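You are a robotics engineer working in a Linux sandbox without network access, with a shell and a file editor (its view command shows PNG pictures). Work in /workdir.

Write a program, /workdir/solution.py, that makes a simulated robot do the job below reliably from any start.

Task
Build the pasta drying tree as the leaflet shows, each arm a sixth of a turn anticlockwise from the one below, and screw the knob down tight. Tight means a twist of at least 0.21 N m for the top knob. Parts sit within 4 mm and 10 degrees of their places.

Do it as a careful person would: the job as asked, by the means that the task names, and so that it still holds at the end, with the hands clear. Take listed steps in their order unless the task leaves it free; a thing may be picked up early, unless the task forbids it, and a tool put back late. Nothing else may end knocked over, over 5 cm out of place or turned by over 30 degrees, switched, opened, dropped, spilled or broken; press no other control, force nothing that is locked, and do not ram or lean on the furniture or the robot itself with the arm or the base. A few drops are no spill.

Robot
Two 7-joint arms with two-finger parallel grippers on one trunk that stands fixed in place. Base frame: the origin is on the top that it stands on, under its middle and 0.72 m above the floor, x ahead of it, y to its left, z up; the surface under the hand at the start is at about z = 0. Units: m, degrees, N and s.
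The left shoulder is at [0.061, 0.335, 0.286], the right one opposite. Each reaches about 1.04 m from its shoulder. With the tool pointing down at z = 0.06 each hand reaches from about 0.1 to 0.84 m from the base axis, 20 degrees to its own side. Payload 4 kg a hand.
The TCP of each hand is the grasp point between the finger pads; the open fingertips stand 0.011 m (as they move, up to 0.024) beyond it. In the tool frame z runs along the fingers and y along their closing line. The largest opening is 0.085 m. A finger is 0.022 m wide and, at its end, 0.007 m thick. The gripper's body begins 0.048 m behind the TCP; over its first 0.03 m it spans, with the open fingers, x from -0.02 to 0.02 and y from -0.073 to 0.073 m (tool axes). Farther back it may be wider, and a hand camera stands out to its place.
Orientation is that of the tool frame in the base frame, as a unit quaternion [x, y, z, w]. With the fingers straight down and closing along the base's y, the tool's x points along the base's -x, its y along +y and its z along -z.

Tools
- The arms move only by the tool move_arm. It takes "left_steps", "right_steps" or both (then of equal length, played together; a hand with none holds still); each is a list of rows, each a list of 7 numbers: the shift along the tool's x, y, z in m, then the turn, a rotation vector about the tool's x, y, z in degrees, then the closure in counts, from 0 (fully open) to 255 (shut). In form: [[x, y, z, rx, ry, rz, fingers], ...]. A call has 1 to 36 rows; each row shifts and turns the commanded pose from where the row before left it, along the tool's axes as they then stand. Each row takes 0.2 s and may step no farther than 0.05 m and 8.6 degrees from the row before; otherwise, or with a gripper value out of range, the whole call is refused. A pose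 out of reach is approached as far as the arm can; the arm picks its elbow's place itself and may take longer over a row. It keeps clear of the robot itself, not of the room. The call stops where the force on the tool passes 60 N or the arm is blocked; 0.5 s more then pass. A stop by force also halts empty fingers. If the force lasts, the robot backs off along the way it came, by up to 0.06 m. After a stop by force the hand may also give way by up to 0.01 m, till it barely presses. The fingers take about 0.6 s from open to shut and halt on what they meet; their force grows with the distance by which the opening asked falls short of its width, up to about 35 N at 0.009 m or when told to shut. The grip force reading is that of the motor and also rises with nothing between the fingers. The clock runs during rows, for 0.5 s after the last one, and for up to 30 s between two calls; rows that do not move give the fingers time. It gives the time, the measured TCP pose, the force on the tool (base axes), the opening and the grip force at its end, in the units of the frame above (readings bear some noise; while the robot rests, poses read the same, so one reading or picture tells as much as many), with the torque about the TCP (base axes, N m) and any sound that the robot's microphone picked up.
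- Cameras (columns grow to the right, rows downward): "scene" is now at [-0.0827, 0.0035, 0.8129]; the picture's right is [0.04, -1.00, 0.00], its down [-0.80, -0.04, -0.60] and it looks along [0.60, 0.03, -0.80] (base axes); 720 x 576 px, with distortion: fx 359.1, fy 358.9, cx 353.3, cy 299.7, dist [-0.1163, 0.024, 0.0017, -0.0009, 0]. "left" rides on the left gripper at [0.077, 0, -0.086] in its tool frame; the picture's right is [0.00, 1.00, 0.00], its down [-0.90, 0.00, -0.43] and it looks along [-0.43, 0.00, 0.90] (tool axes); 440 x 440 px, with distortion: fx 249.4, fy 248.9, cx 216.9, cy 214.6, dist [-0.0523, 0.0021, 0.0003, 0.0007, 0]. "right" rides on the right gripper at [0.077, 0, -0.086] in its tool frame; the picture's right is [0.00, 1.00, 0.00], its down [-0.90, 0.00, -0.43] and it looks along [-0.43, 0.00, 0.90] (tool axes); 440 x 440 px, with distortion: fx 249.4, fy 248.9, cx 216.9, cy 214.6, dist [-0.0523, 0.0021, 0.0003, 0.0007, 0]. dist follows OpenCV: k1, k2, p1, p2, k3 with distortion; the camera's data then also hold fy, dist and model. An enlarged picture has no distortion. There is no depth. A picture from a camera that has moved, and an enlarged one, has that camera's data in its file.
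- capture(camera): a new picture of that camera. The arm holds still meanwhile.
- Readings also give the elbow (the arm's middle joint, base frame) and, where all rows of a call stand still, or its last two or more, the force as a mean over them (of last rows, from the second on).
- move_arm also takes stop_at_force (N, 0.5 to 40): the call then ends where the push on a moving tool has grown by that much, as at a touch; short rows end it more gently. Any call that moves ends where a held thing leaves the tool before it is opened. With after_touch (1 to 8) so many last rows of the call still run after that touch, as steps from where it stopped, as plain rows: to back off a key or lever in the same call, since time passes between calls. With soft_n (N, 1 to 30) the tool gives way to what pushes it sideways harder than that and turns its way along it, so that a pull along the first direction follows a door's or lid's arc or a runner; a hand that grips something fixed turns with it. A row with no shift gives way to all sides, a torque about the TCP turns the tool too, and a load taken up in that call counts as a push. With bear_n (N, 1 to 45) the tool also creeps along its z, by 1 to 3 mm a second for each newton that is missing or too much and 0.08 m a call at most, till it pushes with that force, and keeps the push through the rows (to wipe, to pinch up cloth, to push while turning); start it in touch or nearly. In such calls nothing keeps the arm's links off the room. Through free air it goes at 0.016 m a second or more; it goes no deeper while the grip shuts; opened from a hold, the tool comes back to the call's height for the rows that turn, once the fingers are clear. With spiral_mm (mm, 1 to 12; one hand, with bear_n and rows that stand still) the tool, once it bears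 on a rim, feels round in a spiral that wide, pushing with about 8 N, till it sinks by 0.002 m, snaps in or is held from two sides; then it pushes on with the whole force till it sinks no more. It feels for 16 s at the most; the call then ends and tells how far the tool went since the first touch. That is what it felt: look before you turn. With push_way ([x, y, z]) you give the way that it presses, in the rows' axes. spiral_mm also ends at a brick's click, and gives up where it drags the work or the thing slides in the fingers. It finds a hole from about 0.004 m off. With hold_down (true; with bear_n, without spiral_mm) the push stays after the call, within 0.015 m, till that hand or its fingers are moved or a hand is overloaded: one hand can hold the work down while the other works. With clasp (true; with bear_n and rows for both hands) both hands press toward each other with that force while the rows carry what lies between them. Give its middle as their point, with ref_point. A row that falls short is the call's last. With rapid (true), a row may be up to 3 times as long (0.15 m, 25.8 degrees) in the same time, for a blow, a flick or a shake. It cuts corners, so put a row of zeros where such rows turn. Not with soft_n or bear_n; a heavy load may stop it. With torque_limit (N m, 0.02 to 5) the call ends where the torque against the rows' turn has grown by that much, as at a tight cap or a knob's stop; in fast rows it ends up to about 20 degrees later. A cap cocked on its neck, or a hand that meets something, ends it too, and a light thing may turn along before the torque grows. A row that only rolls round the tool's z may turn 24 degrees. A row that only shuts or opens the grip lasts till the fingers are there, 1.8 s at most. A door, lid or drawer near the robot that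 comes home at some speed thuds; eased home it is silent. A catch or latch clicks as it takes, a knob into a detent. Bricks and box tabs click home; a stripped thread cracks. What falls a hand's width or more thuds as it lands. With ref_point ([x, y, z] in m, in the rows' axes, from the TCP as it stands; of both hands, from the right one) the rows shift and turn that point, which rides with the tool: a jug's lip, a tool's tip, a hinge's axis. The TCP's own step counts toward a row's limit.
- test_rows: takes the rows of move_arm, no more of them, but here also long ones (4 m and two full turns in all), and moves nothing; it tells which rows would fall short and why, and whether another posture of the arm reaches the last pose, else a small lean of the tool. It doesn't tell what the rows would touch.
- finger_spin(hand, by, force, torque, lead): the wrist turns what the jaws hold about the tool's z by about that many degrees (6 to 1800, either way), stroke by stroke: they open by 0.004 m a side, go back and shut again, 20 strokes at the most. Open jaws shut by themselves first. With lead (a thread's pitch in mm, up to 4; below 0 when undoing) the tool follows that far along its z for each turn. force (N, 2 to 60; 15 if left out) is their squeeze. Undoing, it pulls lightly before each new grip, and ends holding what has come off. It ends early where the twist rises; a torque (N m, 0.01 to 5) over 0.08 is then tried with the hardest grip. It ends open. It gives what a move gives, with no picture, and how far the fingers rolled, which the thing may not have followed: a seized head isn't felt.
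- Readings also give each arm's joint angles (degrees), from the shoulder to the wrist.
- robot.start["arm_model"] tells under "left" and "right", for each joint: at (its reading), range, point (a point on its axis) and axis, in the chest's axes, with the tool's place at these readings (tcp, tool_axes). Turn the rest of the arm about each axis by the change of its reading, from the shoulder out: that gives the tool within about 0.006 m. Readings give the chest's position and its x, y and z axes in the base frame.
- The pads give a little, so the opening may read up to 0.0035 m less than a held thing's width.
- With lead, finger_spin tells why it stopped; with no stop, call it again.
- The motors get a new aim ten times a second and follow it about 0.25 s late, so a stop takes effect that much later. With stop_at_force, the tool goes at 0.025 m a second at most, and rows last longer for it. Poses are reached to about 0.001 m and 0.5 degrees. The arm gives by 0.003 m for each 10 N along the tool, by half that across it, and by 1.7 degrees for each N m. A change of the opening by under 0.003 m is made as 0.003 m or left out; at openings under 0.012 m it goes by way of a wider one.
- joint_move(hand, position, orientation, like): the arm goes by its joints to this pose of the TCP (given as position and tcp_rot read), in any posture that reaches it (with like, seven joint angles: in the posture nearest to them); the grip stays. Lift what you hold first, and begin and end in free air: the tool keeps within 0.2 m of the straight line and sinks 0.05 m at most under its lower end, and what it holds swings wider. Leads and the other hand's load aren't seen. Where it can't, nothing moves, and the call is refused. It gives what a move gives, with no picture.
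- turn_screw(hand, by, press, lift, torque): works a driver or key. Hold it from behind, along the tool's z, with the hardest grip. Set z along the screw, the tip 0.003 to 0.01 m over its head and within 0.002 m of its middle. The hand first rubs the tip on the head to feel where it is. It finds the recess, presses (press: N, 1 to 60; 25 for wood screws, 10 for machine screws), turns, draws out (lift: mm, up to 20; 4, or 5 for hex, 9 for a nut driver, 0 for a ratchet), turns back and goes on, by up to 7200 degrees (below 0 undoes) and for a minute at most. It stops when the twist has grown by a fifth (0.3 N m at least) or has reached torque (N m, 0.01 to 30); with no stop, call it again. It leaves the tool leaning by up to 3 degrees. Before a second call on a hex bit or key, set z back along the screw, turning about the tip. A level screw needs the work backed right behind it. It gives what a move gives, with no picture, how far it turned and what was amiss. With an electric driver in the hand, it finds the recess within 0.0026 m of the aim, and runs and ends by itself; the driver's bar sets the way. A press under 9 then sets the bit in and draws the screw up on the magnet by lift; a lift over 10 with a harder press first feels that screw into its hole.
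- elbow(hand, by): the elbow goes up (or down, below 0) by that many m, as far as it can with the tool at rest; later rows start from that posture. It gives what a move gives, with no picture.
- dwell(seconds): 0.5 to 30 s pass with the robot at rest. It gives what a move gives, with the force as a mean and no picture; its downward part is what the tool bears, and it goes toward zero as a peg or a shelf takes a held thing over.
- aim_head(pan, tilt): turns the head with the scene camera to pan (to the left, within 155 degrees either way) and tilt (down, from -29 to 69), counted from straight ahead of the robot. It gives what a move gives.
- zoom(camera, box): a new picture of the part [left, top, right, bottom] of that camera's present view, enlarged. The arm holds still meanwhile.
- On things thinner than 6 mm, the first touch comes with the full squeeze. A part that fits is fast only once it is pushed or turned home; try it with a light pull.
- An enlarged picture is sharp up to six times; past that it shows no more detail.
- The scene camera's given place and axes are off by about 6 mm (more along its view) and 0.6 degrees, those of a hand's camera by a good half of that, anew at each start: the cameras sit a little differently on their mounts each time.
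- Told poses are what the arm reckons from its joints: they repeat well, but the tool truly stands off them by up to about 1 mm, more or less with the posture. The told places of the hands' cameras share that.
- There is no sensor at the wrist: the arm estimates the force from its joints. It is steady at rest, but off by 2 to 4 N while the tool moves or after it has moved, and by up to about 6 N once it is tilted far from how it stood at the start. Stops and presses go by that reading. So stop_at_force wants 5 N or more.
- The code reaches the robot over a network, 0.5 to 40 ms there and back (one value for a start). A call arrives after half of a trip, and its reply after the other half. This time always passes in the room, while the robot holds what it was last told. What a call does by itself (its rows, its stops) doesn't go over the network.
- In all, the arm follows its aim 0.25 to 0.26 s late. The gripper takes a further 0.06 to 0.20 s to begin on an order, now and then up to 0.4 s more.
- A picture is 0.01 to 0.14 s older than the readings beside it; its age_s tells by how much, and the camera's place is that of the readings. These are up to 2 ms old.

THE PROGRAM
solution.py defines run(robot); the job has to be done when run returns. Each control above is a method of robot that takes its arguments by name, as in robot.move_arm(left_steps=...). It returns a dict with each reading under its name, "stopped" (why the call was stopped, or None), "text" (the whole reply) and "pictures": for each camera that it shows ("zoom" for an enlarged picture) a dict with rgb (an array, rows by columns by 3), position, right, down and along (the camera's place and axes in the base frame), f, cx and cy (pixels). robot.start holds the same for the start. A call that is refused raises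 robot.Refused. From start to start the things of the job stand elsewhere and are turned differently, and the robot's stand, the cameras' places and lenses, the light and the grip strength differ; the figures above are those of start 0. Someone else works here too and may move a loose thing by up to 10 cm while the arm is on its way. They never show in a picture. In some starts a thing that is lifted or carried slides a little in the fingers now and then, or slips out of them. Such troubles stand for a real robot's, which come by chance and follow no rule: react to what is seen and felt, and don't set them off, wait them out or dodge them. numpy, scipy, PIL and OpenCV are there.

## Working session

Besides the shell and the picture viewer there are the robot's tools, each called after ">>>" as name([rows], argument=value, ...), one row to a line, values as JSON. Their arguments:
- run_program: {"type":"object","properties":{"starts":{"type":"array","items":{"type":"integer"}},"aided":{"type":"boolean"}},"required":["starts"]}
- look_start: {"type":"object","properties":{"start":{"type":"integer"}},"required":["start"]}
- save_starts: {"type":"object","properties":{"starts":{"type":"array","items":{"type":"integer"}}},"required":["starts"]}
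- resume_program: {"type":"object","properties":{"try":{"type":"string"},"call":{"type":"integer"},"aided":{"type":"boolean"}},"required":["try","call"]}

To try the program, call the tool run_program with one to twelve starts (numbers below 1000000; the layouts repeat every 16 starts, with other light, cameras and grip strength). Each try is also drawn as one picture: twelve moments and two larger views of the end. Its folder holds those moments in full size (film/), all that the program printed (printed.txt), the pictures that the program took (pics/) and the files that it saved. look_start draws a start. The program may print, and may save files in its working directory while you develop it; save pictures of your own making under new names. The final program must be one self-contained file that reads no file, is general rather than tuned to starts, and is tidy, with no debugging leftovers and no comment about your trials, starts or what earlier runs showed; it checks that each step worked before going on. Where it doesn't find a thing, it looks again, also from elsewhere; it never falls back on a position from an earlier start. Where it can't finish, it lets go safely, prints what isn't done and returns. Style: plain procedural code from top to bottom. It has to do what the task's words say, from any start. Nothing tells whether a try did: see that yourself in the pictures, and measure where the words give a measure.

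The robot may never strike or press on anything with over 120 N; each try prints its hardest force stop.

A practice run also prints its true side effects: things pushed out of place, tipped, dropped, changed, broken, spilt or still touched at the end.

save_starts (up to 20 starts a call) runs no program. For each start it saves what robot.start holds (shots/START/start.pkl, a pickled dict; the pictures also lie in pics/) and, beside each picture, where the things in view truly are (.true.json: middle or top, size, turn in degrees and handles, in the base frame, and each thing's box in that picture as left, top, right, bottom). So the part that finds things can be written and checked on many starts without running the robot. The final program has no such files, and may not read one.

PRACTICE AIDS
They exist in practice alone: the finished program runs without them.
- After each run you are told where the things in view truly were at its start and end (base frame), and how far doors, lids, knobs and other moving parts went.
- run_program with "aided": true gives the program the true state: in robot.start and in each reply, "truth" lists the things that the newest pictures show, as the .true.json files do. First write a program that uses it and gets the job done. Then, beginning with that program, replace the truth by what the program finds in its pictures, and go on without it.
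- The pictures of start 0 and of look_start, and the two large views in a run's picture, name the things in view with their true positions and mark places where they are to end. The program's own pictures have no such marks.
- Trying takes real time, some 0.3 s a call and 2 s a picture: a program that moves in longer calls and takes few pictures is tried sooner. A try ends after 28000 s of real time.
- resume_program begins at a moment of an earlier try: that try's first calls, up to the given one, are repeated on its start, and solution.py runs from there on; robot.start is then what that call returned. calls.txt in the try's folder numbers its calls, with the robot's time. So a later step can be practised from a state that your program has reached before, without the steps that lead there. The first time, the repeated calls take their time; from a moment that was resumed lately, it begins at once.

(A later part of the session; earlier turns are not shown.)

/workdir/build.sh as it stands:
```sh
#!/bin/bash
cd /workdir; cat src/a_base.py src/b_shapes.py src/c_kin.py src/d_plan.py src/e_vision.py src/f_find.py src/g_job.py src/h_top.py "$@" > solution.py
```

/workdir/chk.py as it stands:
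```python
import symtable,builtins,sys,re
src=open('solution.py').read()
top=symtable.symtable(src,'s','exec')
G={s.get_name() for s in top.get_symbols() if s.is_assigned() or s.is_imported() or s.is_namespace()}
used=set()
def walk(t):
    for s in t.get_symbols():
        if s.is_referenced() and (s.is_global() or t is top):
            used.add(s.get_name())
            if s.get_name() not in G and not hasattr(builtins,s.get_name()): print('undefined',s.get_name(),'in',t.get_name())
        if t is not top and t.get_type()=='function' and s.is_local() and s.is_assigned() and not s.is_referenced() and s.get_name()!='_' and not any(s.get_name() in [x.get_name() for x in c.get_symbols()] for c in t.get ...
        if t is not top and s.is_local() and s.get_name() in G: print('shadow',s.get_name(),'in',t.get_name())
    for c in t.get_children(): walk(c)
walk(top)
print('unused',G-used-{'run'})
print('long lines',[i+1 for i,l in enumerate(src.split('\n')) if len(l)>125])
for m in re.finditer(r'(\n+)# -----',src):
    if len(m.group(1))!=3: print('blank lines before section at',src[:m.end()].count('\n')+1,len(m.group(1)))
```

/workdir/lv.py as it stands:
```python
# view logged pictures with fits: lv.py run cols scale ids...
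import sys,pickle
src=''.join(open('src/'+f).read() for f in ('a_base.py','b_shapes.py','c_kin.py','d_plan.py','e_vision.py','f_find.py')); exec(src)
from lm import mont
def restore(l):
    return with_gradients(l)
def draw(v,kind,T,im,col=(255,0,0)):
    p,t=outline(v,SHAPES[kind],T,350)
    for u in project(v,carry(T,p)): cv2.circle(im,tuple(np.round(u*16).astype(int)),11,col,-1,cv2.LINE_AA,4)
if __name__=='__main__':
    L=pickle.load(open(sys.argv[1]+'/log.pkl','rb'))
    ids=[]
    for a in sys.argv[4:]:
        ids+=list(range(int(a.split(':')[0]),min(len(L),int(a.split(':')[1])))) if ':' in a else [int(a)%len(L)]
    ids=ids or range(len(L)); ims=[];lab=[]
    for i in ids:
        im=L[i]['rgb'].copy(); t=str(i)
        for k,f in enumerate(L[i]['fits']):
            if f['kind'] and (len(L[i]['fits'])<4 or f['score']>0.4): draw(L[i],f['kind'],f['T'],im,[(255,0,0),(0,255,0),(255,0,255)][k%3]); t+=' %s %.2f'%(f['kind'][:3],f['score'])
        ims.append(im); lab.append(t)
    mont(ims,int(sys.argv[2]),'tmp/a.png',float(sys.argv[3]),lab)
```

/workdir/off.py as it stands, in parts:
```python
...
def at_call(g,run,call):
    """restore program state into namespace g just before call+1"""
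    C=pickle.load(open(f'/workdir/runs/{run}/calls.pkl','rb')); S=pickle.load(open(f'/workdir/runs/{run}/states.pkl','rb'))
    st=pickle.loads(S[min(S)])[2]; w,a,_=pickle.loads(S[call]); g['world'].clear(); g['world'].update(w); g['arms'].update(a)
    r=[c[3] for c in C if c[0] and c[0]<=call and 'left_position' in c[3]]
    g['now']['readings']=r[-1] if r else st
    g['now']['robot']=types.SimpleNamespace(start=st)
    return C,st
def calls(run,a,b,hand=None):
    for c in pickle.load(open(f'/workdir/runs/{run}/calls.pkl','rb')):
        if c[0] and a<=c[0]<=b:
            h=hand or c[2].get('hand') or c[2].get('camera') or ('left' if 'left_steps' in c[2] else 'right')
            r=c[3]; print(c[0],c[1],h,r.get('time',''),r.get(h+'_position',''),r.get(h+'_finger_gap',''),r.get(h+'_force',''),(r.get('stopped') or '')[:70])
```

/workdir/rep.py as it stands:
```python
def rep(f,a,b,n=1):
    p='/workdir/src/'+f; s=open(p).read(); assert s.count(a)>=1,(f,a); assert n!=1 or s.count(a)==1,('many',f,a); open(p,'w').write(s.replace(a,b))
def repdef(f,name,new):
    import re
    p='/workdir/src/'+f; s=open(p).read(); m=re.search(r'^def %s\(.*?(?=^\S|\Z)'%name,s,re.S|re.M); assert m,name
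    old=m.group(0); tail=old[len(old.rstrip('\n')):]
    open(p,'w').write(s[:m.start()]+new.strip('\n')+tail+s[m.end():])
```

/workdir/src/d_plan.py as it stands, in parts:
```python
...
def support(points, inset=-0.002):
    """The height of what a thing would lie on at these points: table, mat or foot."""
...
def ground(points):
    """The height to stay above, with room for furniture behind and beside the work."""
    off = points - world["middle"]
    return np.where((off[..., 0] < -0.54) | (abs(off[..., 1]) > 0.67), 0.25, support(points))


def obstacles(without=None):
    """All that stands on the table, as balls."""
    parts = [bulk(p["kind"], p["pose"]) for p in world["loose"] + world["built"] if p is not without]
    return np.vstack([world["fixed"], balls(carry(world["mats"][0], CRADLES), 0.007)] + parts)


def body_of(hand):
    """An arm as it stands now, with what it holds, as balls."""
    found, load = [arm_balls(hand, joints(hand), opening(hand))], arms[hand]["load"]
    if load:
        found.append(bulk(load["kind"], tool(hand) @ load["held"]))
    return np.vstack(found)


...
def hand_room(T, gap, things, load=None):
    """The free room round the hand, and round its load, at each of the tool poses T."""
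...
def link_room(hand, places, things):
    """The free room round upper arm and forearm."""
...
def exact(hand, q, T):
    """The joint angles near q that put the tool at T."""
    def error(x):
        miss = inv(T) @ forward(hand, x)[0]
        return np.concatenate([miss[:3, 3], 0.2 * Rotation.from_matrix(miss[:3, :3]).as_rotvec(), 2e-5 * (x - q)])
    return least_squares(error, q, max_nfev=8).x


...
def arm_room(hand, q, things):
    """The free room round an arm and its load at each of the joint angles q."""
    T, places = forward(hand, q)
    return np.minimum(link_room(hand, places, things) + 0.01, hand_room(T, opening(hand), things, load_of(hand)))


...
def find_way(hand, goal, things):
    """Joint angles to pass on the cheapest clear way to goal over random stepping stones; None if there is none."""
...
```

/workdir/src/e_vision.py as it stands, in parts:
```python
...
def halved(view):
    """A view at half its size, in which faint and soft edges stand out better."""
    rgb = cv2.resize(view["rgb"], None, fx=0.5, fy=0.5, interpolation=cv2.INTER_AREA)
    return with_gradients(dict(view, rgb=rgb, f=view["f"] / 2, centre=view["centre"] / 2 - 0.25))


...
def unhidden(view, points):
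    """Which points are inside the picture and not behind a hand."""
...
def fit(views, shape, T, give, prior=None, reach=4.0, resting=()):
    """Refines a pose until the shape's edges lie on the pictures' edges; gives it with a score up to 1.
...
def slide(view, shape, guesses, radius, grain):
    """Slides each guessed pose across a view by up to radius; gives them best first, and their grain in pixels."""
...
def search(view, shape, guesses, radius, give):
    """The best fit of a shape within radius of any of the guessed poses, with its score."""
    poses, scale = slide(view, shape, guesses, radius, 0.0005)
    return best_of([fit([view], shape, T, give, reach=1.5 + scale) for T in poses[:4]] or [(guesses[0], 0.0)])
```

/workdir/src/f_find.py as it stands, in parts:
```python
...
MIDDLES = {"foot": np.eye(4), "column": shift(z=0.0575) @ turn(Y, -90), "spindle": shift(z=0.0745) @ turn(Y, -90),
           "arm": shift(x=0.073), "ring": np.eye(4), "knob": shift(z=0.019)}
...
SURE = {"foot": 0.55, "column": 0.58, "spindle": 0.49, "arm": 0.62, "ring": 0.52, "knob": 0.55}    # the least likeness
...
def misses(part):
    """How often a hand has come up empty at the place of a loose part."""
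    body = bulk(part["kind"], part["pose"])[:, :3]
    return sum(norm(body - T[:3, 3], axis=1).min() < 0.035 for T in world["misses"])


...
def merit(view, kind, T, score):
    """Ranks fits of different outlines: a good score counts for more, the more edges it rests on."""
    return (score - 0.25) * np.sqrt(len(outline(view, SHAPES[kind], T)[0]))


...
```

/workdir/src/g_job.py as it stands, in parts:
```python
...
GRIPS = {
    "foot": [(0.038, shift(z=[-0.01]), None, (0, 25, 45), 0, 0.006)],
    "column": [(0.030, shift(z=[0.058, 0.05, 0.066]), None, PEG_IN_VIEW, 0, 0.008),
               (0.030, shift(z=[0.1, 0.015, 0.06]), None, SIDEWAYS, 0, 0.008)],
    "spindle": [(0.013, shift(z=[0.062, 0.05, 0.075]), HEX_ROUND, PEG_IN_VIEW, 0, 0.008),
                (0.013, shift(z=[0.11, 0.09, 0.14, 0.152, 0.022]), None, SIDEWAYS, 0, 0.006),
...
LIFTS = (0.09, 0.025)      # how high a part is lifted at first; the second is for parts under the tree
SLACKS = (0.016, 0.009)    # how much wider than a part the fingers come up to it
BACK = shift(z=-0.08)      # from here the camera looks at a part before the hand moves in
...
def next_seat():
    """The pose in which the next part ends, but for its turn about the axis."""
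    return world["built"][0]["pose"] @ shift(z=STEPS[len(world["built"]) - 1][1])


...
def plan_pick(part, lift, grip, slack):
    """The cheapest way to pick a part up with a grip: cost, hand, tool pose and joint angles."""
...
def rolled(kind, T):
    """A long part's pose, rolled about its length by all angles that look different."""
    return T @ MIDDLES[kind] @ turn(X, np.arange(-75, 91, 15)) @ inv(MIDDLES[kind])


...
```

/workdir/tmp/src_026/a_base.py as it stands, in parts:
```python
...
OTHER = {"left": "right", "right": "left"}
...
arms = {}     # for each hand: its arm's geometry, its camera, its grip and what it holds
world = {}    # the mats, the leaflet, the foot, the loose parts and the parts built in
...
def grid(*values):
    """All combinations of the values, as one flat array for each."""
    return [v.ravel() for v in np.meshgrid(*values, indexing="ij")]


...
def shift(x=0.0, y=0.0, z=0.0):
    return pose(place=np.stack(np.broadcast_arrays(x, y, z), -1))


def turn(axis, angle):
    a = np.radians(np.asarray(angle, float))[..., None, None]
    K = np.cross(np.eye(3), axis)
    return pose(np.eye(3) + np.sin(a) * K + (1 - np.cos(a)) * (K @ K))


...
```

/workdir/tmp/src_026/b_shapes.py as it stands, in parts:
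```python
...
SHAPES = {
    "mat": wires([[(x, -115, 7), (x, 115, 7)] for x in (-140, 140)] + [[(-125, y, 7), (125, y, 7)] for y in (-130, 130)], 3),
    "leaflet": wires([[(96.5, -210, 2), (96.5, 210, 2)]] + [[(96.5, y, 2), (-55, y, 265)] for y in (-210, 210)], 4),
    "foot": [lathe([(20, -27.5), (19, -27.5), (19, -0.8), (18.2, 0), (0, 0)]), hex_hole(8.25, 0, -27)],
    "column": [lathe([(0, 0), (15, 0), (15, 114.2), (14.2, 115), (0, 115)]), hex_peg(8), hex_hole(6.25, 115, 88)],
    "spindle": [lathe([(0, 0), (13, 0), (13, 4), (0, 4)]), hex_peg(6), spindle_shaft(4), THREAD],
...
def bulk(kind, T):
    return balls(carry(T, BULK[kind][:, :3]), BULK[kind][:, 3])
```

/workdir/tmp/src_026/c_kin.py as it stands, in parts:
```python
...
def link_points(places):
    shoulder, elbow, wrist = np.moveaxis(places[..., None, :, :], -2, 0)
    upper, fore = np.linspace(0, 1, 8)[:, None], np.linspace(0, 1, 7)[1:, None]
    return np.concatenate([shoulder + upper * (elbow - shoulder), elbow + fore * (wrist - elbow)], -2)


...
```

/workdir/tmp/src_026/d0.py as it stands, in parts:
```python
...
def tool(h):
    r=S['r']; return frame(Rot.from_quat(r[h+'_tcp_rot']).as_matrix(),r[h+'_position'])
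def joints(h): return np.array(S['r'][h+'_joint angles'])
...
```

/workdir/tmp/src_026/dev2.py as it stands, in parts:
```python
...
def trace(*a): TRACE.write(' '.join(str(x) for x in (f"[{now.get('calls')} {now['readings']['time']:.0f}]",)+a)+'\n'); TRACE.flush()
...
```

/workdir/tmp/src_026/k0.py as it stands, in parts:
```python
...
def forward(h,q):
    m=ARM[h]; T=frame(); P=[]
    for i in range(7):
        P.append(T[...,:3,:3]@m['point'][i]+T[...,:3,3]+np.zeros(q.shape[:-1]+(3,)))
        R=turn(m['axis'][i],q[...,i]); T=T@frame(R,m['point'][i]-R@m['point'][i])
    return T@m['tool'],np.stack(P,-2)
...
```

View /workdir/tmp/a.png

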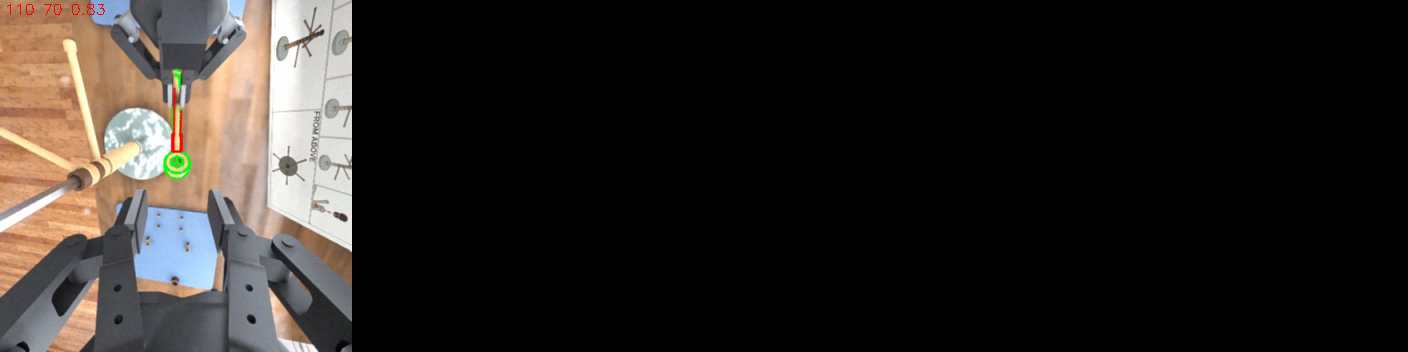

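```bash
cd /workdir && cat > tmp/v3.py <<'EOF'
def find_rod(hand, view):
    """Looks for a thin part that has slid far or swung round between the pads; gives its pose and score."""
    load, pads = arms[hand]["load"], tool(hand) @ shift(z=0.018)
    kind, middle = load["kind"], tool(hand) @ load["held"] @ MIDDLES[load["kind"]]
    slid = middle @ shift(x=(inv(middle) @ pads)[0, 3] + np.arange(-0.07, 0.07, 0.004))
    swing, roll = grid(np.arange(0, 360, 3), [0, 90])
    swung = [pads @ turn(Y, swing) @ shift(x=along) @ turn(X, roll) for along in np.arange(-0.066, 0.067, 0.012)]
    fits, give, small = [], (0.001, 0.001, 0.5, 0.5), halved(view)
    for middles in [slid] + swung:
        guesses = [T for T in middles @ inv(MIDDLES[kind]) if unhidden(view, bulk(kind, T)[:, :3]).mean() > 0.25]
        if guesses:
            poses = slide(small, SHAPES[kind], np.array(guesses), 0.006, 0.0005)[0]
            fits += [fit([view], SHAPES[kind], T, give) for T in poses[:4]]
    fits.sort(key=lambda f: -merit(view, kind, *f))
    fits = [search(view, SHAPES[kind], rolled(kind, T), 0.002, give) for T, _ in fits[:6]]
    return max(fits, key=lambda f: merit(view, kind, *f), default=(None, 0.0))
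EOF
(python3 tmp/wide3.py slide tmp/v3.py > tmp/w1.txt & sleep 5; python3 tmp/wide3.py swing tmp/v3.py > tmp/w2.txt; wait); cat tmp/w1.txt tmp/w2.txt
```

```text
slide 34 good [0.63, 0.66, 0.67, 0.68, 0.7, 0.71, 0.71, 0.72, 0.72, 0.72, 0.73, 0.74, 0.75, 0.76, 0.77, 0.77, 0.77, 0.77, 0.77, 0.78, 0.78, 0.78, 0.78, 0.79, 0.79, 0.79, 0.79, 0.79, 0.79, 0.8, 0.81, 0.83, 0.85] bad [(0.83, 111)] 350s
swing 34 good [0.66, 0.68, 0.71, 0.71, 0.72, 0.73, 0.74, 0.75, 0.75, 0.77, 0.77, 0.77, 0.78, 0.78, 0.78, 0.79, 0.79, 0.8] bad [(0.5, 147), (0.56, 105), (0.57, 115), (0.59, 97), (0.59, 147), (0.66, 126), (0.7, 111), (0.7, 123), (0.7, 135), (0.74, 96), (0.77, 126), (0.78, 114), (0.78, 122), (0.78, 124), (0.8, 89), (0.83, 111)] 348s
```

```bash
cd /workdir && python3 - <<'EOF'
from rep import *
import re
repdef('g_job.py','find_rod',open('tmp/v3.py').read())
p='src/g_job.py'; s=open(p).read()
s=re.sub(r'def share_shown\(.*?\n\n\n','',s,count=1,flags=re.S); open(p,'w').write(s)
import glob,collections
D=collections.defaultdict(list)
for f in glob.glob('runs/02[35689]*/trace.txt'):
    kind={}
    for l in open(f):
        m=re.search(r'close_on (\w+) (\w+) grip (\d) gap ([\d.]+)',l)
        if m: kind[m[1]]=(m[2],float(m[4])<.016)
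        m=re.search(r'check_load #\d+ (\w+) ([\d.]+)',l)
        if m and m[1] in kind: D[kind[m[1]]].append(float(m[2]))
for k,v in D.items(): print(k,len(v),sorted(v)[:12])
EOF
./build.sh && python3 chk.py | grep -v -e shadow -e 'unused local'
cat > tmp/q3.py <<'EOF'
import sys,time; sys.path.insert(0,'/workdir')
from off import *
calls('029_start103',328,334); print(); calls('029_start109',133,143); print(); calls('026_start95',217,222)
EOF
python3 tmp/q3.py; grep -h -A2 'refused (it' runs/029_start109/trace.txt | cut -c1-150; grep -B6 -A3 'was refused' runs/029_start109/trace.txt | cut -c1-150
```

```text
('column', False) 60 [0.73, 0.74, 0.76, 0.79, 0.79, 0.79, 0.79, 0.79, 0.8, 0.8, 0.8, 0.81]
('spindle', True) 60 [0.7, 0.72, 0.73, 0.73, 0.74, 0.76, 0.76, 0.77, 0.77, 0.77, 0.77, 0.77]
('arm', False) 357 [0.24, 0.24, 0.26, 0.37, 0.38, 0.45, 0.53, 0.54, 0.57, 0.58, 0.59, 0.6]
('ring', False) 305 [0.52, 0.55, 0.56, 0.56, 0.56, 0.56, 0.56, 0.56, 0.56, 0.56, 0.56, 0.57]
('arm', True) 102 [0.25, 0.31, 0.35, 0.43, 0.5, 0.63, 0.64, 0.67, 0.67, 0.67, 0.67, 0.67]
('knob', False) 81 [0.56, 0.56, 0.6, 0.63, 0.66, 0.68, 0.72, 0.72, 0.72, 0.73, 0.75, 0.75]
unused set()
long lines []
328 move_arm right 488.4 [0.5339, 0.0959, 0.3099] 0.0273 [2.4, -0.6, 5.5] 
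329 move_arm right 489.7 [0.5339, 0.0958, 0.3097] 0.0363 [1.8, -0.6, 0.9] 
330 move_arm right 491.0 [0.4842, 0.1176, 0.3518] 0.0363 [1.6, -0.2, -0.9] 
331 zoom right     
332 move_arm left 492.2 [0.3368, 0.5661, 0.2598] 0.0411 [0.5, 0.3, 0.5] 
333 move_arm left 493.6 [0.3368, 0.5662, 0.2597] 0.0852 [0.5, 0.2, 0.3] 
334 joint_move left 495.7 [0.3014, 0.5656, 0.3302] 0.0852 [0.4, 1.0, -1.3] 

133 move_arm left 164.9 [0.3015, 0.7508, 0.2603] 0.0411 [-0.4, -0.5, -0.1] 
134 joint_move left 168.7 [0.2689, 0.5872, 0.113] 0.0411 [0.9, 1.7, 1.0] 
135 joint_move left 172.4 [0.1825, 0.4489, 0.074] 0.0411 [0.5, 1.1, 1.2] 
136 zoom left     
137 move_arm left 174.1 [0.149, 0.4192, 0.0413] 0.0411 [1.6, 1.1, -0.2] 
138 move_arm left 174.8 [0.1489, 0.4201, 0.0406] 0.0411 [1.6, 0.7, -0.2] 
139 move_arm left 176.3 [0.1346, 0.4074, 0.0259] 0.0411 [0.4, 3.0, 1.2] 
140 move_arm left 177.4 [0.1346, 0.4073, 0.0259] 0.0 [0.6, 2.9, 1.0] 
141 move_arm left 178.5 [0.1346, 0.4073, 0.0258] 0.0407 [0.5, 2.9, 1.0] 
142 move_arm left 179.4 [0.1831, 0.449, 0.0747] 0.0407 [0.4, 0.7, 0.4] 
143 move_arm left 180.6 [0.1829, 0.4489, 0.0743] 0.0851 [0.4, 0.5, 0.7] 

217 move_arm left 324.2 [0.4664, 0.127, 0.2536] 0.0364 [1.4, -0.2, 1.9] 
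218 move_arm left 325.5 [0.4893, 0.1777, 0.2943] 0.0364 [1.4, -0.9, -0.1] 
219 zoom left     
220 move_arm left 326.7 [0.4893, 0.1782, 0.2945] 0.0413 [1.4, -0.4, -0.2] 
221 move_arm left 327.9 [0.4892, 0.1782, 0.2944] 0.0851 [1.3, -0.4, -0.3] 
222 joint_move left 330.5 [0.5019, 0.5248, 0.3301] 0.0851 [1.0, 0.8, 0.4] 
[365 559] !! travel a move was refused (it found no way there; nothing moved)
[366 560] survey done
[375 579] check_load #106 left 0.71 [99.2  0.6 19.9] lean 179.4 head -179.7
[341 508] add_next_part === 12 ring cpu 85
[347 525] identify #105 0.72 arm [ 262.6 -226.9    7. ] lean 0.0 head 177.4
[350 529] close_on left arm grip 1 gap 0.0099 toolz [ 0.  0. -1.] F [0.5, 0.0, 1.2]
[363 556] refused joint_move it found no way there; nothing moved
[364 558] refused joint_move it found no way there; nothing moved
[365 559] refused joint_move it found no way there; nothing moved
[365 559] !! travel a move was refused (it found no way there; nothing moved)
[366 560] survey done
[375 579] check_load #106 left 0.71 [99.2  0.6 19.9] lean 179.4 head -179.7
[380 583] close_on right arm grip 0 gap 0.0279 toolz [-0.52  0.82 -0.24] F [-0.2, 1.1, 2.6]
```

```bash
cd /workdir && cat > tmp/q4.py <<'EOF'
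import sys,time; sys.path.insert(0,'/workdir')
from off import *
exec(load('g_job.py','h_top.py'))
np.set_printoptions(precision=3,suppress=True,linewidth=200)
for run,call in [('029_start103',331),('026_start95',219)]:
    at_call(globals(),run,call); world['setbacks']=0
    kind='ring'
    parts = sorted((p for p in world["loose"] if p["kind"] == kind), key=lambda p: (misses(p), p["score"] < SURE[kind], norm(p["pose"][:2, 3] - next_seat()[:2, 3])))
    choices = itertools.product(parts, LIFTS, GRIPS[kind], SLACKS)
    plans = ((choice, plan_pick(*choice)) for choice in choices)
    choice, plan = next(((c, p) for c, p in plans if p[0] < 25), (None, None))
    cost,hand,T,q=plan; print(run,cost,hand,T[:3,3],T[:3,2],'q',q[0].round(),'now',joints(hand).round())
    target=exact(hand,q[0],T@BACK); things=np.vstack([obstacles(),body_of(OTHER[hand])])
    print(' room',arm_room(hand,np.array([joints(hand),target]),obstacles()),arm_room(hand,np.array([joints(hand),target]),things))
    for k in range(6):
        t=time.time(); w=find_way(hand,target,things); print('  ',None if w is None else len(w),round(time.time()-t,1))
EOF
python3 tmp/q4.py
```

```text
029_start103 1.5747215908898264 left [0.316 0.54  0.025] [ 0.554 -0.56  -0.616] q [-109.   56.  -37.  110.  -15.   53.  135.] now [-38.  10.   3. 104.  -1.  66. 132.]
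 room [ 0.128 -0.035] [ 0.114 -0.035]
   None 0.0
   None 0.0
   None 0.0
   None 0.0
   None 0.0
   None 0.0
026_start95 1.2374937567274138 left [0.502 0.494 0.033] [ 0.424 -0.664 -0.616] q [-78.  59. -36.  94. -22.  55. 126.] now [-31.  44. -43.  79. -21.  84. 111.]
 room [ 0.03  -0.027] [ 0.03  -0.027]
   None 0.0
   None 0.0
   None 0.0
   None 0.0
   None 0.0
   None 0.0
```

```bash
cd /workdir && cat >> tmp/q4.py <<'EOF'
    for name,qq in (('plan',q[0]),('exact',target)):
        TT,pl=forward(hand,qq[None]); P=link_points(pl)[0]
        print(name,'link',link_room(hand,pl,obstacles()),'hand',hand_room(TT,0.041,obstacles()),hand_room((T@BACK)[None],0.041,obstacles()),'off',(P-world['middle'])[[7,12,13]].tolist() if 0 else (P-world['middle'])[[7,12,13]].round(4))
EOF
python3 tmp/q4.py | grep -v None
```

```text
029_start103 1.5747215908898264 left [0.316 0.54  0.025] [ 0.554 -0.56  -0.616] q [-109.   56.  -37.  110.  -15.   53.  135.] now [-38.  10.   3. 104.  -1.  66. 132.]
 room [ 0.128 -0.035] [ 0.114 -0.035]
plan link [0.162] hand [0.058] [0.052] off [[-0.551  0.572  0.524]
 [-0.418  0.653  0.314]
 [-0.391  0.669  0.271]]
exact link [-0.045] hand [0.052] [0.052] off [[-0.551  0.576  0.518]
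 [-0.418  0.658  0.307]
 [-0.392  0.674  0.265]]
026_start95 1.2374937567274138 left [0.502 0.494 0.033] [ 0.424 -0.664 -0.616] q [-78.  59. -36.  94. -22.  55. 126.] now [-31.  44. -43.  79. -21.  84. 111.]
 room [ 0.03  -0.027] [ 0.03  -0.027]
plan link [0.168] hand [0.058] [0.052] off [[-0.352  0.602  0.507]
 [-0.18   0.658  0.317]
 [-0.145  0.669  0.28 ]]
exact link [-0.037] hand [0.052] [0.052] off [[-0.349  0.605  0.5  ]
 [-0.178  0.661  0.311]
 [-0.143  0.673  0.273]]
```

```bash
cd /workdir && ls && wc -l src/*.py solution.py && cat tmp/q4.py && grep -n "def ground" -A25 src/d_plan.py
```

```text
build.sh
chk.py
fake.py
grid.py
judge.py
lm.py
lv.py
lv2.py
meas.py
mont.py
off.py
pics
rep.py
runs
shots
slides.py
solution.py
src
start0
tb.sh
tmp
    90 src/a_base.py
   114 src/b_shapes.py
   141 src/c_kin.py
    60 src/d0.py
   341 src/d_plan.py
    52 src/dev.py
    45 src/dev2.py
    24 src/dev3.py
    10 src/dev4.py
     9 src/dev5.py
    10 src/dev6.py
    13 src/e1.py
    56 src/e2.py
    20 src/e3.py
    45 src/e4.py
    22 src/e5.py
     9 src/e6.py
    19 src/e7.py
    16 src/e8.py
    52 src/e9.py
   195 src/e_vision.py
   384 src/f_find.py
   541 src/g_job.py
   182 src/h_top.py
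    53 src/k0.py
    78 src/v0.py
  1988 solution.py
  4569 total
import sys,time; sys.path.insert(0,'/workdir')
from off import *
exec(load('g_job.py','h_top.py'))
np.set_printoptions(precision=3,suppress=True,linewidth=200)
for run,call in [('029_start103',331),('026_start95',219)]:
    at_call(globals(),run,call); world['setbacks']=0
    kind='ring'
    parts = sorted((p for p in world["loose"] if p["kind"] == kind), key=lambda p: (misses(p), p["score"] < SURE[kind], norm(p["pose"][:2, 3] - next_seat()[:2, 3])))
    choices = itertools.product(parts, LIFTS, GRIPS[kind], SLACKS)
    plans = ((choice, plan_pick(*choice)) for choice in choices)
    choice, plan = next(((c, p) for c, p in plans if p[0] < 25), (None, None))
    cost,hand,T,q=plan; print(run,cost,hand,T[:3,3],T[:3,2],'q',q[0].round(),'now',joints(hand).round())
    target=exact(hand,q[0],T@BACK); things=np.vstack([obstacles(),body_of(OTHER[hand])])
    print(' room',arm_room(hand,np.array([joints(hand),target]),obstacles()),arm_room(hand,np.array([joints(hand),target]),things))
    for k in range(6):
        t=time.time(); w=find_way(hand,target,things); print('  ',None if w is None else len(w),round(time.time()-t,1))
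    for name,qq in (('plan',q[0]),('exact',target)):
        TT,pl=forward(hand,qq[None]); P=link_points(pl)[0]
        print(name,'link',link_room(hand,pl,obstacles()),'hand',hand_room(TT,0.041,obstacles()),hand_room((T@BACK)[None],0.041,obstacles()),'off',(P-world['middle'])[[7,12,13]].tolist() if 0 else (P-world['middle'])[[7,12,13]].round(4))
24:def ground(points):
25-    """The height to stay above, with room for furniture behind and beside the work."""
26-    off = points - world["middle"]
27-    return np.where((off[..., 0] < -0.54) | (abs(off[..., 1]) > 0.67), 0.25, support(points))
28-
29-
30-def obstacles(without=None):
31-    """All that stands on the table, as balls."""
32-    parts = [bulk(p["kind"], p["pose"]) for p in world["loose"] + world["built"] if p is not without]
33-    return np.vstack([world["fixed"], balls(carry(world["mats"][0], CRADLES), 0.007)] + parts)
34-
35-
36-def body_of(hand):
37-    """An arm as it stands now, with what it holds, as balls."""
38-    found, load = [arm_balls(hand, joints(hand), opening(hand))], arms[hand]["load"]
39-    if load:
40-        found.append(bulk(load["kind"], tool(hand) @ load["held"]))
41-    return np.vstack(found)
42-
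43-
44-def load_of(hand):
45-    load = arms[hand]["load"]
46-    return bulk(load["kind"], load["held"]) if load else None
47-
48-
49-def hand_room(T, gap, things, load=None):
```

```bash
cd /workdir && cat src/d_plan.py
```

```text
# ---------------------------------------------------------------- keeping clear

MAT_HALF = np.array([0.14, 0.13])
MAT_TOP = 0.008
FOOT_TOP = 0.0255
CRADLES = np.array([(x, y, 0.018) for xs, ys in (((0.019, -0.038), (-0.113, -0.078)), ((0.049, -0.064), (-0.036, -0.016)))
                    for x in xs for y in ys])    # the posts on the left mat that hold column and spindle
SPINDLE_BEDS = np.array([(0.049, -0.026, 0.016), (-0.064, -0.026, 0.016)])
SWIVELS, FLIPS = grid(np.arange(-75.0, 76, 15), [1, -1])


def support(points, inset=-0.002):
    """The height of what a thing would lie on at these points: table, mat or foot."""
    height = np.zeros(points.shape[:-1])
    for T in world["mats"]:
        height[(MAT_HALF - abs((points - T[:3, 3]) @ T[:3, :2])).min(-1) > inset] = MAT_TOP
    for bed in carry(world["mats"][0], SPINDLE_BEDS):
        height[norm(points[..., :2] - bed[:2], axis=-1) < 0.008] = bed[2]
    for foot in world["built"][:1]:
        height[norm(points[..., :2] - foot["pose"][:2, 3], axis=-1) < 0.08 - inset] = FOOT_TOP
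    return height


def ground(points):
    """The height to stay above, with room for furniture behind and beside the work."""
    off = points - world["middle"]
    return np.where((off[..., 0] < -0.54) | (abs(off[..., 1]) > 0.67), 0.25, support(points))


def obstacles(without=None):
    """All that stands on the table, as balls."""
    parts = [bulk(p["kind"], p["pose"]) for p in world["loose"] + world["built"] if p is not without]
    return np.vstack([world["fixed"], balls(carry(world["mats"][0], CRADLES), 0.007)] + parts)


def body_of(hand):
    """An arm as it stands now, with what it holds, as balls."""
    found, load = [arm_balls(hand, joints(hand), opening(hand))], arms[hand]["load"]
    if load:
        found.append(bulk(load["kind"], tool(hand) @ load["held"]))
    return np.vstack(found)


def load_of(hand):
    load = arms[hand]["load"]
    return bulk(load["kind"], load["held"]) if load else None


def hand_room(T, gap, things, load=None):
    """The free room round the hand, and round its load, at each of the tool poses T."""
    middle, half, radius = hand_boxes(gap)
    corners = hand_balls(gap, 1.0)
    tips = corners[corners[:, 2] > fingertip(gap) - 0.001]
    probes = np.vstack([corners] + [tips - [0, 0, back, 0] for back in (0.003, 0.006, 0.009)])
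    if load is not None:
        probes = np.vstack([probes, load])
    points = carry(T, probes[:, :3])
    room = (points[..., 2] - probes[:, 3] - ground(points)).min(-1)
    for i, local in enumerate(carry(inv(T), things[:, :3])):
        near = norm(local + 0.1 * Z, axis=1) < 0.27 + things[:, 3]
        if room[i] > 0 and near.any():
            local, size = local[near], things[near, 3:]
            out = np.maximum(abs(local[:, None] - middle) - half, 0)
            room[i] = min(room[i], (np.sqrt((out * out).sum(2)) - radius - size).min())
            if load is not None:
                room[i] = min(room[i], (cdist(local, load[:, :3]) - load[:, 3] - size).min())
    return room


def link_room(hand, places, things):
    """The free room round upper arm and forearm."""
    points = link_points(places)[..., 2:, :]
    room = (points[..., 2] - LINK_RADII[2:] - np.maximum(ground(points), 0.045)).min(-1)
    own = norm(things[:, :2] - arms[hand]["points"][0, :2], axis=1) < 0.002
    tall = things[(things[:, 2] + things[:, 3] > 0.045) & ~own]
    gaps = (cdist(points.reshape(-1, 3), tall[:, :3]) - tall[:, 3]).min(1).reshape(points.shape[:-1])
    return np.minimum(room, (gaps - LINK_RADII[2:]).min(-1))


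def paths_of(*poses):
    return np.stack(np.broadcast_arrays(*poses), -3).reshape(-1, len(poses), 4, 4)


def postures(hand, paths):
    """Joint angles for each path of tool poses in each posture, and how awkward they are."""
    q = inverse(hand, paths[:, None], SWIVELS[:, None], FLIPS[:, None])
    least = spare(hand, q).min(-1)
    straight = abs(q[..., 5]).min(-1)
    jump = abs(np.diff(q, axis=2)).max(axis=(2, 3), initial=0)
    cost = (np.maximum(28 - least, 0) / 8) ** 2 + (np.maximum(25 - straight, 0) / 8) ** 2 + (SWIVELS / 40) ** 2
    return q, np.where((least > 2) & (straight > 6) & (jump < 50), cost, np.inf)


def options(hand, paths, gap, things, margin, load=None, start=None):
    """For each path, the best posture in which the arm keeps clear, and its cost (inf for none).

    The hand has to keep a margin at each pose of the path; the way from start adds to the cost.
    After setbacks the costs are stirred, so that the same plan is not made again.
    """
    q, cost = postures(hand, paths)
    cost += dice.uniform(0, world["setbacks"] / 2, (len(paths), 1)) + dice.uniform(0, world["setbacks"] / 4, cost.shape[1])
    if start is not None:
        cost = cost + abs(q[:, :, 0] - start).max(-1) / 70
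    for i in np.flatnonzero(np.isfinite(cost).any(1)):
        if (hand_room(paths[i], gap, things, load) < margin).any():
            cost[i] = np.inf
            continue
        some = np.flatnonzero(np.isfinite(cost[i]))
        room = link_room(hand, forward(hand, q[i, some])[1], things).min(1)
        cost[i, some] += np.where(room > 0.01, np.maximum(0.05 - room, 0) * 60, np.inf)
    best = cost.argmin(1)
    rows = np.arange(len(paths))
    return q[rows, best], cost[rows, best]


def exact(hand, q, T):
    """The joint angles near q that put the tool at T."""
    def error(x):
        miss = inv(T) @ forward(hand, x)[0]
        return np.concatenate([miss[:3, 3], 0.2 * Rotation.from_matrix(miss[:3, :3]).as_rotvec(), 2e-5 * (x - q)])
    return least_squares(error, q, max_nfev=8).x


def sweep(a, b):
    """At most how far any bit of an arm moves between joint angles a and b."""
    return np.radians(abs(b - a) @ [0.8, 0.8, 0.6, 0.6, 0.4, 0.4, 0.15])


def arm_room(hand, q, things):
    """The free room round an arm and its load at each of the joint angles q."""
    T, places = forward(hand, q)
    return np.minimum(link_room(hand, places, things) + 0.01, hand_room(T, opening(hand), things, load_of(hand)))


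def exposure(places):
    """How badly a part would fall from these places: from high up, near the table's edges, or near the leaflet."""
    off, local = places - world["middle"], (places - world["leaflet"][:3, 3]) @ world["leaflet"][:3, :2]
    from_leaflet = np.maximum(local[..., 0] - 0.0965, abs(local[..., 1]) - 0.21)
    return (10 * np.maximum(off[..., 2] - 0.1, 0) + 20 * np.maximum(off[..., 0] + 0.02, 0)
            + 20 * np.maximum(abs(off[..., 1]) - 0.45, 0) + 12 * np.clip(0.1 - from_leaflet, 0, 0.15))


def effort(hand, a, b):
    """What it costs to go from joint angles a to b: the time it takes, and more for a load that is exposed."""
    time = 0.6 + abs(b - a).max(-1) / 25 + norm(b - a, axis=-1) / 100
    if not arms[hand]["load"]:
        return time
    return time * (4 + np.mean([exposure(forward(hand, a + s * (b - a))[0][..., :3, 3]) ** 2 for s in (0.15, 0.5, 0.85)], 0))


def stepping_stones(hand, ends, spread, count=50):
    """Random joint angles between two ends, half of them with the tool near the straight way."""
    share = dice.uniform(size=(count, 1))
    q = ends[0] + share * (ends[1] - ends[0]) + dice.normal(size=(count, 7)) * dice.uniform(0, spread, (count, 1))
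    T, (first, last) = forward(hand, q)[0], forward(hand, ends)[0][:, :3, 3]
    T[:, :3, 3] = first + share * (last - first) + dice.uniform([-0.15, -0.1, 0], [0.05, 0.1, spread / 110], (count, 3))
    near = inverse(hand, T[:, None], SWIVELS, FLIPS)
    unlike = norm(near - q[:, None], axis=2) + 1000 * (spare(hand, near) < 5)
    q = np.vstack([q, near[np.arange(count), unlike.argmin(1)]])
    return q[spare(hand, q) > 5]


def find_way(hand, goal, things):
    """Joint angles to pass on the cheapest clear way to goal over random stepping stones; None if there is none."""
    stops = ends = np.array([joints(hand), goal])
    end_room, verdicts = arm_room(hand, ends, things), {}

    def clear(i, j):
        if (i, j) not in verdicts:
            share = np.linspace(0, 1, int(sweep(stops[i], stops[j]) / 0.02) + 4)
            q = stops[i] + np.outer(share - 0.12 * np.sin(2 * np.pi * share), stops[j] - stops[i])    # finest at the ends
            margin = np.minimum((end_room - 0.003 + 0.03 * sweep(q[:, None], ends)).min(1), 0.02)
            verdicts[i, j] = all((arm_room(hand, q[k::4], things) >= margin[k::4]).all() for k in (1, 3, 2, 0))
        return verdicts[i, j]

    if end_room[1] < -0.002:
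        return None
    if not arms[hand]["load"] and clear(0, 1):
        return list(ends)
    for spread in (25, 45, 70):
        stones = stepping_stones(hand, ends, spread)
        stops = np.vstack([stops, stones[arm_room(hand, stones, things) > 0.025]])
        cost = effort(hand, stops[:, None], stops)
        for _ in range(len(verdicts) + 4 * spread):
            total, onward = dijkstra(cost, indices=1, return_predecessors=True)
            if not np.isfinite(total[0]):
                break
            way = [0]
            while way[-1] != 1:
                way.append(onward[way[-1]])
            blocked = next((leg for leg in zip(way, way[1:]) if not clear(*leg)), None)
            if not blocked:
                return list(stops[way])
            cost[blocked] = cost[blocked[::-1]] = np.inf
            cost[[i for i in blocked if i > 1]] *= 1.15
    return None


# ---------------------------------------------------------------- moving

def counts(gap):
    return float(np.clip(255 * (1 - gap / OPEN), 0, 255))


def set_fingers(hand, gap):
    arms[hand]["asked"] = gap
    note(now["robot"].move_arm(**{hand + "_steps": [[0] * 6 + [counts(gap)]]}))


def glide(hand, goal, step=0.04, **how):
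    """Moves the tool straight to goal; tells why the move was stopped, if it was.

    The rows start from the pose last commanded, which the arm holds only to about a millimetre.
    """
    start, aim = tool(hand), arms[hand]["aim"]
    if aim is not None and apart(aim, start)[0] < 0.002:
        miss = inv(aim) @ start
        start = aim @ nudge(0.3 * np.concatenate([miss[:3, 3], Rotation.from_matrix(miss[:3, :3]).as_rotvec()]))
    R, way = start[:3, :3], goal[:3, 3] - start[:3, 3]
    spin = Rotation.from_matrix(R.T @ goal[:3, :3]).as_rotvec()
    count = int(np.clip(np.ceil(max(norm(way) / step, np.degrees(norm(spin)) / 7)), 1, 36))
    rows = []
    for _ in range(count):
        rows.append([*(R.T @ way / count).tolist(), *np.degrees(spin / count).tolist(), counts(arms[hand]["asked"])])
        R = R @ Rotation.from_rotvec(spin / count).as_matrix()
    stopped = note(now["robot"].move_arm(**{hand + "_steps": rows}, **how))["stopped"]
    arms[hand]["aim"] = None if stopped else goal
    return stopped


def settle(hand, goal):
    """Moves the tool to goal through free air, and once more if it misses it."""
    for _ in range(3):
        stopped = glide(hand, goal)
        if stopped:
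            raise Setback(f"a move was stopped ({stopped})")
        distance, angle = apart(tool(hand), goal)
        if distance < 0.001 and angle < 0.7:
            break


def swing(hand, a, b):
    """Goes from joint angles a to b, in pieces so short that the robot's own way is the one planned."""
    T = forward(hand, np.linspace(a, b, 9))[0]
    places = T[:, :3, 3]
    bulge = norm(places - np.linspace(places[0], places[-1], 9), axis=1).max()
    sinking = min(places[0, 2], places[-1, 2]) - places[:, 2].min()
    tipping = np.degrees(norm(np.diff(T[:, 2, :3], axis=0), axis=1).sum())
    if bulge < 0.06 and sinking < 0.03 and tipping < (50 if arms[hand]["load"] else 100):
        arms[hand]["aim"] = None
        try:
            reply = note(now["robot"].joint_move(hand=hand, position=places[-1].tolist(), like=b.tolist(),
                                                 orientation=Rotation.from_matrix(T[-1, :3, :3]).as_quat().tolist()))
        except now["robot"].Refused as refusal:
            if abs(b - a).max() < 10:
                raise Setback(f"a move was refused ({refusal})")
        else:
            if reply["stopped"]:
                raise Setback(f"a move was stopped ({reply['stopped']})")
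            return
    swing(hand, a, (a + b) / 2)
    swing(hand, (a + b) / 2, b)


def make_way(hand, keep_out):
    """Moves a hand aside if its arm is near any of the balls keep_out."""
    def room(q):
        body = arm_balls(hand, q, opening(hand))[3:]
        return (cdist(body[:, :3], keep_out[:, :3]) - body[:, 3:] - keep_out[:, 3]).min()

    if room(joints(hand)) > 0.04:
        return
    shoulder, loaded = arms[hand]["points"][1], bool(arms[hand]["load"])
    bearing, reach, height, azimuth = grid(np.sign(shoulder[1]) * np.arange(-20, 81, 20), [0.36, 0.48],
                                           [0.16, 0.26] if loaded else [0.26, 0.4], [0, 90, 180, 270])
    places = turn(Z, bearing)[:, :3, 0] * reach[:, None] + shoulder * [1, 1, 0] + height[:, None] * Z
    paths = paths_of(pose(place=places) @ pointing(azimuth, 0))
    things = np.vstack([obstacles(), body_of(OTHER[hand])])
    q, cost = options(hand, paths, opening(hand), things, 0.04, load_of(hand), joints(hand))
    cost += 3 * loaded * exposure(places)
    for i in np.argsort(cost)[:np.isfinite(cost).sum()]:
        way = find_way(hand, q[i, 0], things) if room(q[i, 0]) > 0.06 else None
        if way:
            for a, b in zip(way, way[1:]):
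                swing(hand, a, b)
            return


def travel(hand, goal, q, meeting=False):
    """Brings the tool to goal; q holds the joint angles there and on the path that is to follow.

    The other arm makes way, unless the hands are to meet.
    """
    target = exact(hand, q[0], goal)
    if not meeting:
        way = find_way(hand, target, obstacles()) or [target]
        swept = [x for a, b in zip(way, way[1:]) for x in np.linspace(a, b, 6)] + list(q)
        keep_out = [arm_balls(hand, x, opening(hand))[3:] for x in swept]
        load = arms[hand]["load"]
        if load:
            keep_out += [bulk(load["kind"], forward(hand, x)[0] @ load["held"]) for x in swept]
        make_way(OTHER[hand], np.vstack(keep_out))
    way = find_way(hand, target, np.vstack([obstacles(), body_of(OTHER[hand])]))
    if not way:
        raise Setback("no clear way for the arm")
    for a, b in zip(way, way[1:]):
        swing(hand, a, b)


def send_a_hand(paths, gap, things, margin, extra=0.0):
    """Sends the empty hand that does best on one of the paths to its first pose; gives that hand and path."""
    best = (np.inf,)
    for hand in HANDS:
        if not arms[hand]["load"]:
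            q, cost = options(hand, paths, gap, things, margin, start=joints(hand))
            cost += extra
            if cost.min() < best[0]:
                best = (cost.min(), hand, paths[cost.argmin()], q[cost.argmin()])
    if not np.isfinite(best[0]):
        raise Setback("no free hand gets to the place")
    _, hand, path, q = best
    set_fingers(hand, gap)
    travel(hand, path[0], q)
    return hand, path


def get_clear(hand, near=0.015):
    """Draws a hand up or back if it is near anything and that gives it more room."""
    things = np.vstack([obstacles(), body_of(OTHER[hand])])

    def room(poses):
        return hand_room(poses, opening(hand), things, load_of(hand))

    T, steps = tool(hand), np.linspace(0.015, 0.075, 5)
    here = room(T[None])[0]
    if here < near:
        way = max([shift(z=steps) @ T, T @ shift(z=-steps)], key=lambda poses: np.minimum(room(poses), near).sum())
        if here < 0.002 or room(way).min() > 0.002:
            glide(hand, way[-1], step=0.015)
```

```bash
cd /workdir && python3 - <<'E'
from rep import *
f='src/d_plan.py'
rep(f,'''def ground(points):
    """The height to stay above, with room for furniture behind and beside the work."""
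    off = points - world["middle"]
    return np.where((off[..., 0] < -0.54) | (abs(off[..., 1]) > 0.67), 0.25, support(points))''','''def ground(points, margin=0.0):
    """The height to stay above, with room for furniture behind and beside the work."""
    off = points - world["middle"]
    return np.where((off[..., 0] < margin - 0.54) | (abs(off[..., 1]) > 0.67 - margin), 0.25, support(points))''')
rep(f,'''def link_room(hand, places, things):''','''def link_room(hand, places, things, margin=0.0):''')
rep(f,'''np.maximum(ground(points), 0.045)).min(-1)''','''np.maximum(ground(points, margin), 0.045)).min(-1)''')
rep(f,'''room = link_room(hand, forward(hand, q[i, some])[1], things).min(1)''','''room = link_room(hand, forward(hand, q[i, some])[1], things, 0.012).min(1)''')
E
./build.sh && python3 chk.py | grep -v -e shadow -e 'unused local'; timeout 500 python3 tmp/q4.py
```

```text
unused set()
long lines []
029_start103 1.5747215908898264 left [0.316 0.54  0.025] [ 0.554 -0.56  -0.616] q [-109.   56.  -37.  110.  -15.   53.  135.] now [-38.  10.   3. 104.  -1.  66. 132.]
 room [ 0.128 -0.035] [ 0.114 -0.035]
   None 0.0
   None 0.0
   None 0.0
   None 0.0
   None 0.0
   None 0.0
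plan link [0.162] hand [0.058] [0.052] off [[-0.551  0.572  0.524]
 [-0.418  0.653  0.314]
 [-0.391  0.669  0.271]]
exact link [-0.045] hand [0.052] [0.052] off [[-0.551  0.576  0.518]
 [-0.418  0.658  0.307]
 [-0.392  0.674  0.265]]
026_start95 1.2374937567274138 left [0.502 0.494 0.033] [ 0.424 -0.664 -0.616] q [-78.  59. -36.  94. -22.  55. 126.] now [-31.  44. -43.  79. -21.  84. 111.]
 room [ 0.03  -0.027] [ 0.03  -0.027]
   None 0.0
   None 0.0
   None 0.0
   None 0.0
   None 0.0
   None 0.0
plan link [0.168] hand [0.058] [0.052] off [[-0.352  0.602  0.507]
 [-0.18   0.658  0.317]
 [-0.145  0.669  0.28 ]]
exact link [-0.037] hand [0.052] [0.052] off [[-0.349  0.605  0.5  ]
 [-0.178  0.661  0.311]
 [-0.143  0.673  0.273]]Traceback (most recent call last):
  File "<stdin>", line 3, in <module>
  File "/workdir/rep.py", line 2, in rep
    p='/workdir/src/'+f; s=open(p).read(); assert s.count(a)>=1,(f,a); assert n!=1 or s.count(a)==1,('many',f,a); open(p,'w').write(s.replace(a,b))
                           ~~~~^^^
FileNotFoundError: [Errno 2] No such file or directory: '/workdir/src/src/d_plan.py'
```

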